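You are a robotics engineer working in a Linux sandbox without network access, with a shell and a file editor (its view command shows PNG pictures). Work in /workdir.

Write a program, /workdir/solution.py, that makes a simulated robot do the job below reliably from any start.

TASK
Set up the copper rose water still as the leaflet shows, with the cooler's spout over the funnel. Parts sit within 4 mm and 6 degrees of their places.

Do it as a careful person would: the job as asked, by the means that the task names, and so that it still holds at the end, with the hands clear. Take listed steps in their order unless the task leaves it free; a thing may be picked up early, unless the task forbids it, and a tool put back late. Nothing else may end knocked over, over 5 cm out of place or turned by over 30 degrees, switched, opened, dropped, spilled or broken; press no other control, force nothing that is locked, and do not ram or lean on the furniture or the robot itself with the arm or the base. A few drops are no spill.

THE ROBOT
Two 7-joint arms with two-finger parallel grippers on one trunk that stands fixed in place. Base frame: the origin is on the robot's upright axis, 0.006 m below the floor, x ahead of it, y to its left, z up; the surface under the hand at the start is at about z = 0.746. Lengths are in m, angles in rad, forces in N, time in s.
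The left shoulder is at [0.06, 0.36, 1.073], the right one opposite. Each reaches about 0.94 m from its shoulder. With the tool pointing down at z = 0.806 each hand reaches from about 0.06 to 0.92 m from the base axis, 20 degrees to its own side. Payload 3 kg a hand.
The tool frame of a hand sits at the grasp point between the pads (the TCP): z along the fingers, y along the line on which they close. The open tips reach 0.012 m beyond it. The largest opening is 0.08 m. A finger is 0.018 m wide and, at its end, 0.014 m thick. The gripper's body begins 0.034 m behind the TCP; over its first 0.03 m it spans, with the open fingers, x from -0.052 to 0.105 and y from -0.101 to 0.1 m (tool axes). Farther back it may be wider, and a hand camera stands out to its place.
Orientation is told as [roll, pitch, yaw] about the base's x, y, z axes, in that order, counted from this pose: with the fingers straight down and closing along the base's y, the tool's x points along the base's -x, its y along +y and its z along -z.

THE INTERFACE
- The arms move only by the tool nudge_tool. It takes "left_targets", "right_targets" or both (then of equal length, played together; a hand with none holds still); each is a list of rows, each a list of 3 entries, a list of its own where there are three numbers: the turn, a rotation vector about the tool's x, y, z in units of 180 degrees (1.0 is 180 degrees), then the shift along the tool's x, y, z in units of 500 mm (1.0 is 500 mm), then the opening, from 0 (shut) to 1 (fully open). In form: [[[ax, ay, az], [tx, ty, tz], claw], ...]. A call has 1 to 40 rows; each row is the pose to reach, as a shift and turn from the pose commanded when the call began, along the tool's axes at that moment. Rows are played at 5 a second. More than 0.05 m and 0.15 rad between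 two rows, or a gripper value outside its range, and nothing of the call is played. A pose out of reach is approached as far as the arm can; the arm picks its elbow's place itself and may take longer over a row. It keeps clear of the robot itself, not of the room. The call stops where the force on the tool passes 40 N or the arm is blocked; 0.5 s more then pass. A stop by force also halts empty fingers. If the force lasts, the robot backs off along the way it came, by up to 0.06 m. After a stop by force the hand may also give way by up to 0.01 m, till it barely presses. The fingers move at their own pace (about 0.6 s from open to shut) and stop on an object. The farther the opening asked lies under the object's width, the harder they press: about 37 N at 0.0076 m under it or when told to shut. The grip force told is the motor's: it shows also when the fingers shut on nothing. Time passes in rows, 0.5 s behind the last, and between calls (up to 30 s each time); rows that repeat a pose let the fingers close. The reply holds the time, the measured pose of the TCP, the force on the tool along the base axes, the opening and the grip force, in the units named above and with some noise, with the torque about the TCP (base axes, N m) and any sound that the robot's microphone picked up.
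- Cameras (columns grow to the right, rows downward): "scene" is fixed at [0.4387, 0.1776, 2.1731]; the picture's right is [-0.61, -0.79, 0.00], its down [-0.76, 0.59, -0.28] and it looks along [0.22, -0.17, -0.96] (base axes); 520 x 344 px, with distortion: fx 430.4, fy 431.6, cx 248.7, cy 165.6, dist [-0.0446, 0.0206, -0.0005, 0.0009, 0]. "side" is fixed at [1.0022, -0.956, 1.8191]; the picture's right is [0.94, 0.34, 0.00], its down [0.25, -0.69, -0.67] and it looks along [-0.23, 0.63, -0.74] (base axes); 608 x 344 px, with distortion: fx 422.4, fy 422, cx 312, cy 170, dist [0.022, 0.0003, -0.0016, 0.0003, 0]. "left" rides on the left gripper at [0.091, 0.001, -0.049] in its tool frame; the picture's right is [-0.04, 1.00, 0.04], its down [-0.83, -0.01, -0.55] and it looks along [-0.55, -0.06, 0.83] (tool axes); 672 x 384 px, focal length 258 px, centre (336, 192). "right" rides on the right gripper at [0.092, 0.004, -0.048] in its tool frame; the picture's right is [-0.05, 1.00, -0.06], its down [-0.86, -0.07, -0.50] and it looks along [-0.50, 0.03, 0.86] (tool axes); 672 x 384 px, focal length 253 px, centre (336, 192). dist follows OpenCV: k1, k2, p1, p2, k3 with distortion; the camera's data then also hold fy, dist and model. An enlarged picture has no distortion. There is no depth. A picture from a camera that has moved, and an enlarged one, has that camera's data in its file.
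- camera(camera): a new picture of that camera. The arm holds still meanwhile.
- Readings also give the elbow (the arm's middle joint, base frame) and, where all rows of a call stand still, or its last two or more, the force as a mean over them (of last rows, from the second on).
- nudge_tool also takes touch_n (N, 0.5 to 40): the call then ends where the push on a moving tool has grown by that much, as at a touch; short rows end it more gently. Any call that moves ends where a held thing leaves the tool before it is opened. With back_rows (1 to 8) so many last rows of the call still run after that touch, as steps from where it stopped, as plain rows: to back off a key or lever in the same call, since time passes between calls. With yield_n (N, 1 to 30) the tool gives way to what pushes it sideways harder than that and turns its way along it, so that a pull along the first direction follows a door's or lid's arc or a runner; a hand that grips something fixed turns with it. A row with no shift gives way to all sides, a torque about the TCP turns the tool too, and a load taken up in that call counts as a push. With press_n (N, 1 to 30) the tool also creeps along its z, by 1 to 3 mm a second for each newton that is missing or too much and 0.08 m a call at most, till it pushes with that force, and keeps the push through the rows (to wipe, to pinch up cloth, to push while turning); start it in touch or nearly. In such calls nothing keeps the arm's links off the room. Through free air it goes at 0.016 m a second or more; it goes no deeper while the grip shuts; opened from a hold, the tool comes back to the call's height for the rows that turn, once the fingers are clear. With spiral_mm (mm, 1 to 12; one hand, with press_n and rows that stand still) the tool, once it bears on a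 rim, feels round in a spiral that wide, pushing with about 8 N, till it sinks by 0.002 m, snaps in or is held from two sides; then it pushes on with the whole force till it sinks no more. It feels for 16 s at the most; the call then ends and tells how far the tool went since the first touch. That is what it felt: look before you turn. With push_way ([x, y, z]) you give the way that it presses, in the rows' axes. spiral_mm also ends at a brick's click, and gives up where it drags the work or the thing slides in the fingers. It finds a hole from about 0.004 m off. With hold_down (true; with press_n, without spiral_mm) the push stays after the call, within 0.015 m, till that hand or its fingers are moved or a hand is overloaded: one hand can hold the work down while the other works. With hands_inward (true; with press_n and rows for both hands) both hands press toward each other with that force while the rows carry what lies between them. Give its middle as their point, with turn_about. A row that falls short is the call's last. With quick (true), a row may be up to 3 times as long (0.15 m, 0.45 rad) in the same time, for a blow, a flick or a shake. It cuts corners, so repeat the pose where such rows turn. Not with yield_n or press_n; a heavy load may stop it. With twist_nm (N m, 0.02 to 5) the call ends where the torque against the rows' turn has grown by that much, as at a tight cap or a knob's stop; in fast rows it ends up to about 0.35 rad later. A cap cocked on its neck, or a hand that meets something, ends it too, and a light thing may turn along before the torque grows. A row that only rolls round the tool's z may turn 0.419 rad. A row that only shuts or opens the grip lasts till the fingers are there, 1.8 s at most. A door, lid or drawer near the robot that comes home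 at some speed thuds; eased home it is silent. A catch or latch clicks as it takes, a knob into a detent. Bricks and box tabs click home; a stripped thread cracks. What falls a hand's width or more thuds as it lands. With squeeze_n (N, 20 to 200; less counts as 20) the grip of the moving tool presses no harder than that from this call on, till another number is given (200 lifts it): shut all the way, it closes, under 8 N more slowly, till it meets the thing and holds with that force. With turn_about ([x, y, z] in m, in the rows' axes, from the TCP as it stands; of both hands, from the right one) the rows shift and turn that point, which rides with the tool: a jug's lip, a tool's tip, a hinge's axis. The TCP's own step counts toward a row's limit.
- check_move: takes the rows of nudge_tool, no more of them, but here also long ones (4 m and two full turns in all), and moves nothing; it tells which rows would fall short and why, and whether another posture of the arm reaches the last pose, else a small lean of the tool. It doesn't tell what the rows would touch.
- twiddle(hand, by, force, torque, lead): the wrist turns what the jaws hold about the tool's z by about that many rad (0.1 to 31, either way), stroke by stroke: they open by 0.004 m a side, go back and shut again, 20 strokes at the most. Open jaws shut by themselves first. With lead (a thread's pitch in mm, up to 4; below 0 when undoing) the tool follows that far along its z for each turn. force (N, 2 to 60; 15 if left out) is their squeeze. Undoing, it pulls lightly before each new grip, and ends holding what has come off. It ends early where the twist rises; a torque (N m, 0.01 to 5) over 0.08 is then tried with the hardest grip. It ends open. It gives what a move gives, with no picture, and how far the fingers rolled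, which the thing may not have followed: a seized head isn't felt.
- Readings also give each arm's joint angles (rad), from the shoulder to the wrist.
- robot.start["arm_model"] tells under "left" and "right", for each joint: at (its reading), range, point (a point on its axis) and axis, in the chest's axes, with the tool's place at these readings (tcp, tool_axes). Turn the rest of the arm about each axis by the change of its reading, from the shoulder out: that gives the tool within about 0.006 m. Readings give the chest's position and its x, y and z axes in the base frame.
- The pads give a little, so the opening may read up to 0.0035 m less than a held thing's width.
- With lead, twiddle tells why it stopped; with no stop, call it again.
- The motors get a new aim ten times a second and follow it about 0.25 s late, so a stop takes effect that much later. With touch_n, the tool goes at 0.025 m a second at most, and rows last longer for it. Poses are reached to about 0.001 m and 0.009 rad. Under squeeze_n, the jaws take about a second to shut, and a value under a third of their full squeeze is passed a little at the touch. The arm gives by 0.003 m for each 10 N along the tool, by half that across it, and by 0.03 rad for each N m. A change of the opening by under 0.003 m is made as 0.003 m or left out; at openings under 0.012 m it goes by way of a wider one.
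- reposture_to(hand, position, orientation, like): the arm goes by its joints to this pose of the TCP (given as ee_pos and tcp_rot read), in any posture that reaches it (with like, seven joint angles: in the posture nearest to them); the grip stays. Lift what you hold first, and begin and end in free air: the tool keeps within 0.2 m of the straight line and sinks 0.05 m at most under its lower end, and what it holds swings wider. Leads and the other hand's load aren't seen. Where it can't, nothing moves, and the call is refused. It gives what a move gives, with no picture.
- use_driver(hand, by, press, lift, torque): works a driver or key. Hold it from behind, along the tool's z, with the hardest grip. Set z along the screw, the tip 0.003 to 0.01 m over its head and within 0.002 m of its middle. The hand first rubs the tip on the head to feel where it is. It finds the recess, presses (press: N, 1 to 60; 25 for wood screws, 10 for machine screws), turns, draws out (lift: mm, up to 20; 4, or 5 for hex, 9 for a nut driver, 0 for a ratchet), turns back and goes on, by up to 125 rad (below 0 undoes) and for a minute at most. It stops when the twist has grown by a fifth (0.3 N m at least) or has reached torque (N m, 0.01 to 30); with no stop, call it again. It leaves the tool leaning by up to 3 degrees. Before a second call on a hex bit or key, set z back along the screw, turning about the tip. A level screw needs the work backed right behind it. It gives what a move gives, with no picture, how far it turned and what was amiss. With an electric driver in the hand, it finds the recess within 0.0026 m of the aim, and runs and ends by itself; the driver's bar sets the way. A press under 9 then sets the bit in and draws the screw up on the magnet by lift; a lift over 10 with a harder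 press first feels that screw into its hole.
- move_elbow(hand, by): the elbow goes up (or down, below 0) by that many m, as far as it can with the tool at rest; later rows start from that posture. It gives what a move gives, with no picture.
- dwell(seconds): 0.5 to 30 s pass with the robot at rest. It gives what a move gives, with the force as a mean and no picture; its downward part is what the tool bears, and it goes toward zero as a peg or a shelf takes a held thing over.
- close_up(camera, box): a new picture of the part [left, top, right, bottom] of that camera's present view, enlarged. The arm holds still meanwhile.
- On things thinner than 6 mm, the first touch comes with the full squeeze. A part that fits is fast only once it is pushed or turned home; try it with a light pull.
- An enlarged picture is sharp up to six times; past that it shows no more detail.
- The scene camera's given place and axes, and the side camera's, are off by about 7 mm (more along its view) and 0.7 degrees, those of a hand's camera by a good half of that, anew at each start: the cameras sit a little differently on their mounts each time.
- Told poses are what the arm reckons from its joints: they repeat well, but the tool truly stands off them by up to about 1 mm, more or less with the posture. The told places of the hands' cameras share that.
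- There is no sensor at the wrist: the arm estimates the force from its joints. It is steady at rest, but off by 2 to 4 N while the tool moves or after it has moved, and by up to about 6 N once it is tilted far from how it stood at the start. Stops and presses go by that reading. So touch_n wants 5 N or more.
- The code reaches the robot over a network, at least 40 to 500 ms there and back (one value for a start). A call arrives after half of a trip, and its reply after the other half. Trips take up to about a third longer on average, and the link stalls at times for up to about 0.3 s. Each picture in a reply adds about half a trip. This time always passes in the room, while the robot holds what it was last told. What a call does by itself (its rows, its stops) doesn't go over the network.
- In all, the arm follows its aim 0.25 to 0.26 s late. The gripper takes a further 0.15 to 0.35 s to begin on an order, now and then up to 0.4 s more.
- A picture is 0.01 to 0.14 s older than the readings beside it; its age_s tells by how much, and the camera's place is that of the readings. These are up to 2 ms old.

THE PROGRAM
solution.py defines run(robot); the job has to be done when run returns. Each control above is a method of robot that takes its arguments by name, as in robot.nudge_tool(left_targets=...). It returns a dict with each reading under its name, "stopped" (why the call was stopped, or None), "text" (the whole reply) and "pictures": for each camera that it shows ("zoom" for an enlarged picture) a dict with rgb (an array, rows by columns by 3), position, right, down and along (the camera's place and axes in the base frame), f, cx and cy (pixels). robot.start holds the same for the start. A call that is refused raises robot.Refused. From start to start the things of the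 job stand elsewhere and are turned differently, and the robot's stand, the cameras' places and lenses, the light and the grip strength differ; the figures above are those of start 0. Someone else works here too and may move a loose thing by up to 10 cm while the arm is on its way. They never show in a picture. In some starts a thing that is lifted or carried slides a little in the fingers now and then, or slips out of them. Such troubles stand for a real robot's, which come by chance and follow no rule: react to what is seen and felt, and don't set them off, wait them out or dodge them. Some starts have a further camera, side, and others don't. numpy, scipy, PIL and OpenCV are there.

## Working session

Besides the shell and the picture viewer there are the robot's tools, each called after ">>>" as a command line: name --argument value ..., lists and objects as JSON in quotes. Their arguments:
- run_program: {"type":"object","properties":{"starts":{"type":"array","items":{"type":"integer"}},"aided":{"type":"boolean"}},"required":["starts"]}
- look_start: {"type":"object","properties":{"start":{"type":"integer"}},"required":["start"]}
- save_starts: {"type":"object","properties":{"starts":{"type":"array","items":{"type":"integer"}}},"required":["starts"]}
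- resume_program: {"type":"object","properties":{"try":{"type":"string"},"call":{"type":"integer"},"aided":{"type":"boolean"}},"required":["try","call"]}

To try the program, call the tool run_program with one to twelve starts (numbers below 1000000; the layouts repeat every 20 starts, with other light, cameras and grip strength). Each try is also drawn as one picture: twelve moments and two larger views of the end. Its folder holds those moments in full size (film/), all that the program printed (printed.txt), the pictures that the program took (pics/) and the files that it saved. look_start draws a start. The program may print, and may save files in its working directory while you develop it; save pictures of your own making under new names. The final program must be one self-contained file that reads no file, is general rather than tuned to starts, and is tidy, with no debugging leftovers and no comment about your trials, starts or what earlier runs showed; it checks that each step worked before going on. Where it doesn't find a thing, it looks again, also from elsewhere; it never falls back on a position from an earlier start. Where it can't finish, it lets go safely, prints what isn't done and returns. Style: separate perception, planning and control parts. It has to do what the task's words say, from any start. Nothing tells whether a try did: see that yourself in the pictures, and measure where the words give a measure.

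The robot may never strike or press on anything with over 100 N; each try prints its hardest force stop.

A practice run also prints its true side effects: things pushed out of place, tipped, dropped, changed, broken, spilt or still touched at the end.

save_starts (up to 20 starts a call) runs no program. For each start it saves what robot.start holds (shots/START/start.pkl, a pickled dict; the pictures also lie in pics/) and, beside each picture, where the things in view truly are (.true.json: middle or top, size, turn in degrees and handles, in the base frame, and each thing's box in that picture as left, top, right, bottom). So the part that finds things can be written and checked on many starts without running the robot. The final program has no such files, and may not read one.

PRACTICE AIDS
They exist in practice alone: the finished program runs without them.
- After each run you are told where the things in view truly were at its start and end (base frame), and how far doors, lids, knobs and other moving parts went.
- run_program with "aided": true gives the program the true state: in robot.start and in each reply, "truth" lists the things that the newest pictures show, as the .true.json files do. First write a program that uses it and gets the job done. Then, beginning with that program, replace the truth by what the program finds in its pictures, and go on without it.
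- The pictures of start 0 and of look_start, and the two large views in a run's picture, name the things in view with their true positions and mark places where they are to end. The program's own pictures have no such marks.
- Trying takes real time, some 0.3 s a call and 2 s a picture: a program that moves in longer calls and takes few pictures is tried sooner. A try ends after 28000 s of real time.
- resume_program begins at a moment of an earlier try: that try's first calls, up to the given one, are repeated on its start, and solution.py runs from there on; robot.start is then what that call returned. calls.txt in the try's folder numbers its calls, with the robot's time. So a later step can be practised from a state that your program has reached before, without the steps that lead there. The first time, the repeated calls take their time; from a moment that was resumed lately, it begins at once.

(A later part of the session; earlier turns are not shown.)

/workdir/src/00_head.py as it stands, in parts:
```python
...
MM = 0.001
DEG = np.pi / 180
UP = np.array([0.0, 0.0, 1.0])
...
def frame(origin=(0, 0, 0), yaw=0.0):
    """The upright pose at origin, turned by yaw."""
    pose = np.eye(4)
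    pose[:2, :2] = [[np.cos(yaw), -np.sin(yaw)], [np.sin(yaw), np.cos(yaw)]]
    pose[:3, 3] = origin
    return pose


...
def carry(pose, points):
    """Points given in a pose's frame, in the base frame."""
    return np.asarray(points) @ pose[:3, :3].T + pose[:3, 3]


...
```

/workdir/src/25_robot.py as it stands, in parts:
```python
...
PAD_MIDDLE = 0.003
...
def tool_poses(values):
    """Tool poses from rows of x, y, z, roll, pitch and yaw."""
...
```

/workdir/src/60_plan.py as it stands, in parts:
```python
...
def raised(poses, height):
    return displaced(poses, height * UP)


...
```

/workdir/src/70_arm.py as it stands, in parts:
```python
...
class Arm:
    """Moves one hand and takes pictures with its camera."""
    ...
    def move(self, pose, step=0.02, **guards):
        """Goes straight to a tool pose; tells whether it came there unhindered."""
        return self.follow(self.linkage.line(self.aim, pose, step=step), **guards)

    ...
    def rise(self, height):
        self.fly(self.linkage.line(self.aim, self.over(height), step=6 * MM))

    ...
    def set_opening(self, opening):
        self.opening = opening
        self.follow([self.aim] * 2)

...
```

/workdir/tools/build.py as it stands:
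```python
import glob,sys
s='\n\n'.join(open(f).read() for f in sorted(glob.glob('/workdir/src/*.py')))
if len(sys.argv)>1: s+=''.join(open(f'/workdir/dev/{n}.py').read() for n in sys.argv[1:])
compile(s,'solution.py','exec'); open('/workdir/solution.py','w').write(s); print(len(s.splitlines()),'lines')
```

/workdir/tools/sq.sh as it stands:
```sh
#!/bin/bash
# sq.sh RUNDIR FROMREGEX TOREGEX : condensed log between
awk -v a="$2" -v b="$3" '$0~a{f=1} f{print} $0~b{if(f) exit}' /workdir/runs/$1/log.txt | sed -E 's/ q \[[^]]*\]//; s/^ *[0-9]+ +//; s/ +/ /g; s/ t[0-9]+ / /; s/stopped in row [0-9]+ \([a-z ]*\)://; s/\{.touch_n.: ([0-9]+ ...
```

```bash
cd /workdir; tools/sq.sh 034_start65 '== sieve plate' 'RESULT sieve' | tail -14 | cut -c1-135; grep -h 'RESULT sieve plate' runs/0{22,23,24,26,27,29,30,34}*/log.txt | sed -E 's/.*off \[ *//; s/\].*//' | awk '{printf "%.1f ", sqrt($1*$1+$2*$2)}'; echo; grep -E 'SETBACK|NOTE' runs/034_start54/log.txt | cut -c1-90
```

```text
mv c274 l n9 [681.3 80.9 832. ] [ -0.1 17.9 -10.1] F [-1.3 0.7 1.5] w 11.0 
load #61 q 0.93 rot [ 0.3 -0.1 -0. ] foot [0.2 0.1 0.4] tilt [-0.1 -0.3] 
mv c276 l n20 [704. 32.5 892. ] [ 0. 18.1 -123.7] F [-1.1 1.3 -1.1] w 11.0 
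mv c277 l n19 [799. -0.6 975.1] [ -0.4 18.3 158.6] F [-1.4 -1.1 -0.3] w 11.0 
load #62 q 0.94 rot [ 0. 0.1 -0. ] foot [-0.3 0. 0. ] tilt [-0.3 0.1] 
mv c279 l n9 T7 [799. -1.1 953.8] [ -0.4 18.3 158.6] F [ 0.3 -0.1 -0.6] w 11.0 
mv c280 l n17 T7 [799.7 -0.6 920.9] [ -0.4 18.3 158.6] F [-1.3 -0.1 0.9] w 11.0 
mv c281 l n17 T7 [799.5 -0.9 892.9] [ -0.4 18.3 158.6] F [-1.4 -0.8 -0.3] w 11.0 
RELEASE off [ 0. -0.5 7.2] F [-1.4 -0.8 -0.3]
mv c282 l n5 [799.5 -0.9 892.9] [ -0.4 18.3 158.6] F [-1.4 -0.8 0.1] w 16.0 
mv c284 l n10 [798.8 -0.7 932.8] [ -0.4 18.3 158.6] F [-0.3 0. -0.3] w 16.0 
mv c285 l n8 [743.8 20.1 952.6] [ -0.4 18.3 158.6] F [ 0.1 -0.3 -0.4] w 16.0 
fit #63 sieve plate 2 q 0.88 d [ 5.3 -1.8 -0.5] at [805.3 -2.4 847.7] tilt [-0.2 0.1] yaw 169.0
RESULT sieve plate off [ 5.4 -1.9 -0.5] tilt 0.2 yaw -0.0 q 0.88
0.6 1.5 0.5 1.7 1.4 1.4 0.8 1.9 2.7 2.1 3.9 1.8 1.4 0.3 0.4 0.7 1.8 1.6 1.3 3.3 2.7 1.5 0.1 1.9 0.9 1.1 2.5 1.0 1.4 0.4 0.2 1.4 2.4 2.5 2.6 0.6 0.2 2.5 0.9 1.8 1.6 0.5 0.6 0.1 2.1 1.3 1.2 0.0 1.8 0.7 1.3 0.5 1.0 0.6 1.8 0.6 5.7 0.6 
 302   load #7 q 0.95 rot [ 0.6  0.8 -0. ] foot [ 0.1 -0.2 -2.5] tilt [ 0.5 -0.6] NOTE bur
 461   load #30 q 0.96 rot [-0.2  0.1 -0. ] foot [  0.8  -0.5 -13. ] tilt [0.1 0.2] NOTE t
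1251 NOTE SLIPOUT cooler c506 [ 749.4 -322.5  940.7]
1251 SETBACK the right hand was stopped on its way
1253 SETBACK the cooler slipped out of the fingers
1387   NOTE fallen #128 COOLER q 0.76 [ 770.1 -362.7  785.1] tilt 0
1505 NOTE SLIPOUT coil c591 [734.9 144.5 875.4]
1505 SETBACK the right hand was stopped on its way
1609   NOTE fallen #144 COIL q 0.73 [730.3 181.3 789.3] tilt 0
```

```bash
cd /workdir && grep -m1 ' stock' runs/034_start65/log.txt | cut -c1-50; grep -h '== sieve plate' runs/0{22,27,29,34}*/log.txt | sed -E 's/.*\[ *(-?[0-9]+).*/\1/' | tr '\n' ' '; cat > dev/neck.py <<'EOF'

def run(robot):
    np.set_printoptions(precision=1, suppress=True)
    robot.start["pictures"] = robot.camera(camera="left")["pictures"]
    robot.start.setdefault("arm_model", {"left": {"point": [[0.06, 0.36, 0]]}})
    arm = Arm(robot, "left"); arm.opening = 0.0
    def where():
        T = robot.camera(camera="left")["truth"]; g = lambda n: np.array([x["centre"] for x in T if n in x["name"]] + [[0, 0, 0]])[0] * 1e3
        return (g("sieve plate") - g("boiler")).round()
    arm.move(raised(arm.aim, -7 * MM), 2 * MM, touch_n=7); print("down", arm.pose[:3, 3] * 1e3, arm.force)
    arm.set_opening(0.0135); print("w", round(arm.width * 1e3, 1), where())
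    pad = carry(arm.aim, PAD_MIDDLE * UP); low = pad[2] - 9 * MM * (np.cos(18 * DEG) + np.sin(18 * DEG))
    for pitch in (18, 30, 6):
        P = tool_poses([*pad[:2], low + 9 * MM * (np.cos(pitch * DEG) + np.sin(pitch * DEG)), 0, pitch * DEG, 158.6 * DEG])[0] @ frame(-PAD_MIDDLE * UP); out = []
        for dz in (6, 4, 2, 0):
            arm.move(raised(P, dz * MM), 2 * MM, touch_n=7); f = arm.force[2]
            arm.set_opening(0.024); out.append(f"{dz}:{arm.width*1e3:.1f}/{f:.0f}"); arm.set_opening(0.0135)
        arm.move(raised(P, 6 * MM), 2 * MM); print(pitch, *out, where())
    arm.rise(.05)
EOF
python tools/build.py neck
```

```text
 226 stock #0 scale 0.9463 level 0.7305 missing []
0 24 12 -12 12 18 12 30 18 18 -12 18 -6 18 30 18 18 0 24 0 747 52 24 12 -12 18 12 18 12 18 18 18 18 2322 lines
```

>>> resume_program --try "034_start65" --call 281 --aided true

```text
start 65: the program ran to its end; ended at 714 s after 47 calls; force stops 0; side effects: sl sieve is still touched; picture: runs/035_start65/film.png
truly, at the start (base frame, m): spirit burner middle [0.696, 0.177, 0.75], turned -80.0 degrees; tripod leg middle [0.623, 0.232, 0.779], turned 10.0 degrees; tripod leg middle [0.616, 0.19, 0.779], turned 150.0 degrees; tripod leg middle [0.608, 0.148, 0.779], turned -76.0 degrees; tripod ring middle [0.823, 0.183, 0.735], turned -103.0 degrees; copper boiler middle [0.847, 0.336, 0.765], turned -133.0 degrees; sieve plate middle [0.68, 0.081, 0.765], turned -69.0 degrees; copper column middle [0.611, 0.33, 0.76], turned -102.0 degrees; petal sieve middle [0.67, -0.054, 0.756], turned -83.0 degrees; copper dome middle [0.714, 0.288, 0.761], turned -103.0 degrees; wooden pillar middle [0.843, -0.31, 0.796], turned -38.0 degrees; blue phial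 middle [0.775, -0.502, 0.76], turned -52.0 degrees; small funnel middle [0.884, -0.362, 0.758], turned 123.0 degrees; copper cooler middle [0.723, -0.278, 0.766], turned -105.0 degrees; cooling coil middle [0.757, -0.39, 0.771], turned -120.0 degrees; swan neck pipe middle [0.62, -0.237, 0.782], turned -80.0 degrees
truly, at the end (base frame, m): spirit burner middle [0.799, -0.003, 0.771], turned 69.0 degrees; tripod leg middle [0.773, -0.044, 0.779], turned 8.0 degrees; tripod leg middle [0.775, 0.042, 0.779], turned 29.0 degrees; tripod leg middle [0.848, -0.002, 0.779], turned 173.0 degrees; tripod ring middle [0.794, -0.007, 0.817], turned 149.0 degrees; copper boiler middle [0.797, 0.0, 0.845], turned -159.0 degrees; sieve plate middle [0.794, 0.002, 0.905], turned 99.0 degrees; copper column middle [0.611, 0.33, 0.76], turned -102.0 degrees; petal sieve middle [0.67, -0.054, 0.756], turned -83.0 degrees; copper dome middle [0.714, 0.288, 0.761], turned -103.0 degrees; wooden pillar middle [0.843, -0.31, 0.796], turned -38.0 degrees; blue phial middle [0.775, -0.502, 0.76], turned -52.0 degrees; small funnel middle [0.884, -0.362, 0.758], turned 123.0 degrees; copper cooler middle [0.723, -0.278, 0.766], turned -105.0 degrees; cooling coil middle [0.757, -0.39, 0.771], turned -120.0 degrees; swan neck pipe middle [0.62, -0.237, 0.782], turned -80.0 degrees
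down [799.6  -0.9 886.4] [-0.6  0.1  0. ]
w 14.8 [1. 0. 4.]
18 6:23.6/0 4:20.9/1 2:20.9/4 0:20.1/5 [0. 0. 4.]
30 6:23.9/-2 4:21.7/-1 2:20.9/0 0:20.9/3 [ 1. -1.  9.]
6 6:23.9/-0 4:19.8/1 2:19.4/0 0:18.6/1 [-5.  2. 11.]
```

```bash
cd /workdir; ls; wc -l src/*; cat src/20_kit.py
```

```text
dev
pics
runs
shots
solution.py
src
src_027
start0
tools
    99 src/00_head.py
   252 src/10_solids.py
   157 src/20_kit.py
   118 src/25_robot.py
   177 src/30_fit.py
   234 src/40_search.py
    36 src/45_calib.py
   212 src/50_scene.py
   469 src/60_plan.py
   125 src/70_arm.py
   404 src/80_job.py
  2283 total
# ======================================================================================
# Models: the kit. All of it shares one scale, which is measured on the board.
# ======================================================================================

LEG_PLACES = [(52 * np.cos(a * DEG), 52 * np.sin(a * DEG)) for a in (90, 210, 330)]
PILLAR_X, PHIAL_X, SOCKET_X = 125, 188, 42

BOARD = Shape(
    Block((-75, -70, -22), (220, 70, 0), [(*p, 6) for p in LEG_PLACES] + [(PILLAR_X, 0, 10.1)]),
    Lathe([(24.8, 0), (28.7, 0), (28.7, 7), (26.2, 7), (24.8, 5.6)]),
    Lathe([(17.8, 0), (21.7, 0), (21.7, 7), (19.2, 7), (17.8, 5.6)], (PHIAL_X, 0)), period=360)
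BURNER = Shape(Lathe([(0, 0), (22, 0), (24, 2), (24, 20), (20, 24), (8, 24), (8, 32), (7, 33),
                      (3, 33), (3, 39.5), (0, 39.5)]), colour="brass")
LEG = Shape(Lathe([(0, 0), (4.7, 0), (5.9, 1.2), (5.9, 82), (4, 82), (4, 90), (2, 94), (0, 94)]),
            colour="dark")
RING = Shape(Lathe([(35.7, 0), (45.5, 0), (45.5, 9.8), (36.8, 9.8), (35.7, 8.7)]),
             lugs=[Lathe([(4.7, 0), (10, 0), (10, 9.8), (5.9, 9.8), (4.7, 8.6)], place)
                   for place in LEG_PLACES], colour="dark", period=120, lies=())
BOILER = Shape(Lathe([(0, 0), (31, 0), (35, 4), (35, 12), (42, 12), (44.7, 17.3), (44.7, 40),
                      (29.2, 59), (29.2, 71.8), (27, 71.8), (25.5, 70.3), (25.5, 59), (40, 40),
                      (40, 14), (31, 14), (31, 4), (0, 4)]), lies=(90, 116, 180))
PLATE = Shape(Lathe([(0, 0), (21.8, 0), (23.8, 2), (23.8, 10), (2.9, 10), (2.9, 56), (6.4, 56),
                     (6.4, 70), (4.4, 72), (0, 72)]), colour="brass", lies=(106,))
COLUMN = Shape(Lathe([(20.9, 0), (23.3, 0), (24.8, 1.5), (24.8, 12), (29.3, 12), (29.3, 50.5),
                      (30, 52.5), (30, 55.5), (29.3, 57.5), (29.3, 62), (26.5, 62), (25.3, 60.8),
                      (25.3, 22), (18.8, 22), (18.8, 12), (20.9, 12)]), lies=(90, 180))
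PETALS = Shape(Lathe([(0, 0), (22.2, 0), (24.2, 2), (24.2, 25), (22.7, 25), (22.7, 21.4),
                      (3, 21.4), (3, 38), (6.5, 38), (6.5, 52), (4.5, 54), (0, 54)]),
               colour="red", lies=(90, 123))
DOME = Shape(Lathe([(20.7, 0), (23.3, 0), (24.8, 1.5), (24.8, 12), (28.8, 12), (32.4, 25),
                    (30.2, 31.7), (10, 50), (10, 64), (7.4, 64), (5.4, 62), (5.4, 50), (0, 50),
                    (0, 42), (20.7, 31)]), lies=(72, 122))
PILLAR = Shape(Lathe([(0, 0), (8, 0), (10, 2), (10, 16), (19.9, 16), (19.9, 111), (18.9, 112),
                      (5, 112), (5, 120.5), (3.5, 122), (0, 122)]))
PHIAL = Shape(Lathe([(0, 0), (14.8, 0), (16.8, 2), (16.8, 43), (10, 52.5), (10, 62), (6.1, 62),
                     (6.1, 42), (0, 42)]), colour="blue")
FUNNEL = Shape(Lathe([(0, 0), (3.5, 0), (5, 1.5), (5, 13), (9, 13), (9, 16), (18.8, 28),
                      (18.8, 36), (15.7, 36), (5.4, 17), (0, 17)]), colour="other", lies=(62.5, 180))
COOLER = Shape(Lathe([(0, 0), (29.7, 0), (30.7, 1), (30.7, 75), (28, 75), (26.7, 73.7), (26.7, 16),
                      (0, 16)]),
               lugs=[Tube([(29, 20.5), (59.5, 17.1), (62.6, 13.6), (62.6, 5)], 2.9)],
               period=360, lies=(90, -90, 180))
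COIL = Shape(Lathe([(0, 0), (24.2, 0), (25.4, 3), (25.4, 47), (22.8, 49.1), (20.2, 47), (20.2, 2),
                    (7, 2), (7, 71), (10, 71), (10, 85), (7.4, 85), (5.4, 83), (5.4, 71), (0, 71)]),
             lies=(90, 112))
COIL_STEM = Shape(Lathe([(0, 52), (7, 52), (7, 71), (10, 71), (10, 85), (7.4, 85), (5.4, 83),
                         (5.4, 71), (0, 71)]))
THERMOMETER = Shape(Lathe([(0, 0), (1.4, 0), (2.4, 1), (2.4, 19), (15, 19), (15, 29), (14, 30), (13.2, 30),
                           (13.2, 30.4), (1.4, 30.4), (1.4, 30.5), (0, 30.5)]),
                    colour="other", lies=(57, 90, 180))
PIPE = Shape(Lathe([(0, 76), (6.9, 76), (6.9, 100.2), (4.4, 100.2), (2.9, 98.7), (2.9, 81), (0, 81)],
                   (SOCKET_X, 0)),
             *(Lathe([(0, z), (3.2, z), (4.7, z + 1.5), (4.7, z + 20.5), (0, z + 20.5)], (x, 0))
               for x, z in ((0, 40.3), (PILLAR_X, 0))),
             Tube([(0, 61), (0, 75.5), (3.3, 81.2), (11.1, 83), (116.3, 52.6), (122.5, 47.2),
                   (PILLAR_X, 40.4), (PILLAR_X, 20.5)], 4.75), period=360, lies=(88, -88))

LEG_RACK = Shape(Block((-65, -25, 0), (65, 25, 25)), period=180)
SMALL_PARTS_RACK = Shape(Block((-100, -30, 0), (100, 30, 23.5)), period=180)
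PIPE_RACK = Shape(Block((-22.5, -30, -4), (147.5, 30, 14)),
                  Block((-17, -17, 14), (17, 17, 54), [(0, 0, 5.8)]), period=360)
RACKED_PIPE = Shape(*PIPE.solids, *PIPE_RACK.solids, period=360)
LEAFLET = Shape(Block((4, -193, -4), (288, 193, 0)), Block((12, -186, -1), (93, 186, 0)),
                Block((173, -186, -1), (254, 186, 0)))
LEAFLET_LEAN = 61 * DEG
TABLE = Shape(Block((0, -600, -30), (700, 600, 0)))
WALLS = Shape(Block((-130, 670, 0), (800, 900, 1000)), Block((700, -900, 0), (900, 900, 1000)))


@dataclass(frozen=True)
class Joint:
    """A point of a part that belongs on a point of its host."""
    host: str
    on_host: tuple
    on_part: tuple = (0, 0, 0)


def all_round(x=0):
    return tuple((x, 0, yaw) for yaw in range(0, 360, 10))


def round_ring(radius, angles, yaws):
    return tuple((radius * np.cos(angle * DEG), radius * np.sin(angle * DEG), angle + yaw)
                 for angle in angles for yaw in yaws)


@dataclass(frozen=True)
class Hold:
    """A way to grip a part, with the jaws closing level."""
    width: float
    limit: float                 # how far down the part the fingertips may come
    places: tuple = all_round()  # x and y on the part, and the tool's yaw in degrees
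    gape: float = 18             # by how much the jaws part from it to come to it
    play: float = 10             # and to let it go
    from_inside: bool = False
    spare: bool = False          # for a fallen part; then they come no higher than that limit
    short: float = 0             # by how much leaning fingers stay short of the place
    cost: float = 0


def spare_holds(width, *limits, x=0):
    return [Hold(width, limit, all_round(x), spare=True, cost=5) for limit in limits]


@dataclass(frozen=True)
class Step:
    """A part and how it is put in place."""
    name: str
    shape: Shape
    joints: list
    depth: float              # how far it goes into or over its hosts
    holds: list
    standing_cost: float = 3  # how unwelcome it is to stand it on the table for a new grip
    fall: float = 0           # how far over its seat it is let go, where the fingers can't follow
    showing: Shape = None     # what shows of it in its seat, where that is little


LEGS = ("first leg", "second leg", "third leg")
STEPS = (
    Step("burner", BURNER, [Joint("board", (0, 0, 0))], 7, [Hold(48, 8.5), Hold(16, 25, cost=2)]),
    *(Step(name, LEG, [Joint("board", (*place, -18))], 18,
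           [Hold(11.8, 57), Hold(11.8, 66, cost=1), *spare_holds(11.8, 20, 50)], standing_cost=9)
      for name, place in zip(LEGS, LEG_PLACES)),
    Step("ring", RING, [Joint(name, (0, 0, 82), (*place, 0)) for name, place in zip(LEGS, LEG_PLACES)],
         12, [Hold(71.4, 2, gape=16, from_inside=True),
              Hold(9.8, 2, round_ring(40.6, range(0, 360, 15), (-90, 90)), cost=1.5),
              Hold(20, 2, round_ring(56, (90, 210, 330), (-10, 0, 10, 170, 180, 190)), cost=3)]),
    Step("boiler", BOILER, [Joint("ring", (0, 0, -2.2))], 12, [Hold(58.4, 60)]),
    Step("sieve plate", PLATE, [Joint("boiler", (0, 0, 4))], 68,
         [Hold(12.8, 61, play=4), *spare_holds(47.6, 16)], fall=8),
    Step("column", COLUMN, [Joint("boiler", (0, 0, 59.8))], 12,
         [Hold(58.6, 34), Hold(58.6, 44, cost=1), *spare_holds(58.6, 28)]),
    Step("petal sieve", PETALS, [Joint("column", (0, 0, 22))], 40,
         [Hold(13, 42.5, play=5), Hold(48.4, 6, cost=12)]),
    Step("dome", DOME, [Joint("column", (0, 0, 50))], 12, [Hold(20, 51), Hold(64.8, 15, cost=12)]),
    Step("phial", PHIAL, [Joint("board", (PHIAL_X, 0, 0))], 7,
         [Hold(33.6, 29), Hold(20, 53, cost=2), *spare_holds(33.6, 26)]),
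    Step("pillar", PILLAR, [Joint("board", (PILLAR_X, 0, -16))], 16,
         [Hold(39.8, 92), *spare_holds(39.8, 40, 70, 100)], standing_cost=9),
    Step("funnel", FUNNEL, [Joint("phial", (0, 0, 49))], 13, [Hold(37.6, 23), *spare_holds(10, 12)],
         standing_cost=12),
    Step("cooler", COOLER, [Joint("pillar", (0, 0, 112))], 10,
         [Hold(61.4, 46), Hold(61.4, 55, cost=1), *spare_holds(61.4, 28)]),
    Step("coil", COIL, [Joint("cooler", (0, 0, 16))], 59, [Hold(20, 69), Hold(50.8, 24, cost=12)],
         showing=COIL_STEM),
    Step("pipe", PIPE, [Joint("dome", (0, 0, 50), (0, 0, 40)),
                        Joint("coil", (0, 0, 71), (PILLAR_X, 0, 0))],
         14, [Hold(13.8, 87, all_round(SOCKET_X)), Hold(9.4, 51, ((85, 0, 0), (85, 0, 180)), cost=3),
              *spare_holds(9.4, 64), *spare_holds(9.4, 28, x=PILLAR_X)], standing_cost=np.inf),
    Step("thermometer", THERMOMETER, [Joint("pipe", (SOCKET_X, 0, 82))], 19,
         [Hold(30, 21), *spare_holds(4.8, 16)], standing_cost=np.inf),
)
BOARD_STEP = Step("board", BOARD, [], 0, [Hold(57.4, 1.5), Hold(43.4, 1.5, all_round(PHIAL_X))])
RACKS = {"pipe rack": PIPE_RACK, "small parts rack": SMALL_PARTS_RACK, "leg rack": LEG_RACK}
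RACK_SLOTS = {"pillar": (-65, 0, 7), "funnel": (5, 0, 11), "thermometer": (70, 0, 5)}
LEG_SLOTS = ((-45, 0, 4), (0, 0, 4), (45, 0, 4))
RACKED = (*LEGS, *RACK_SLOTS, "pipe")
```

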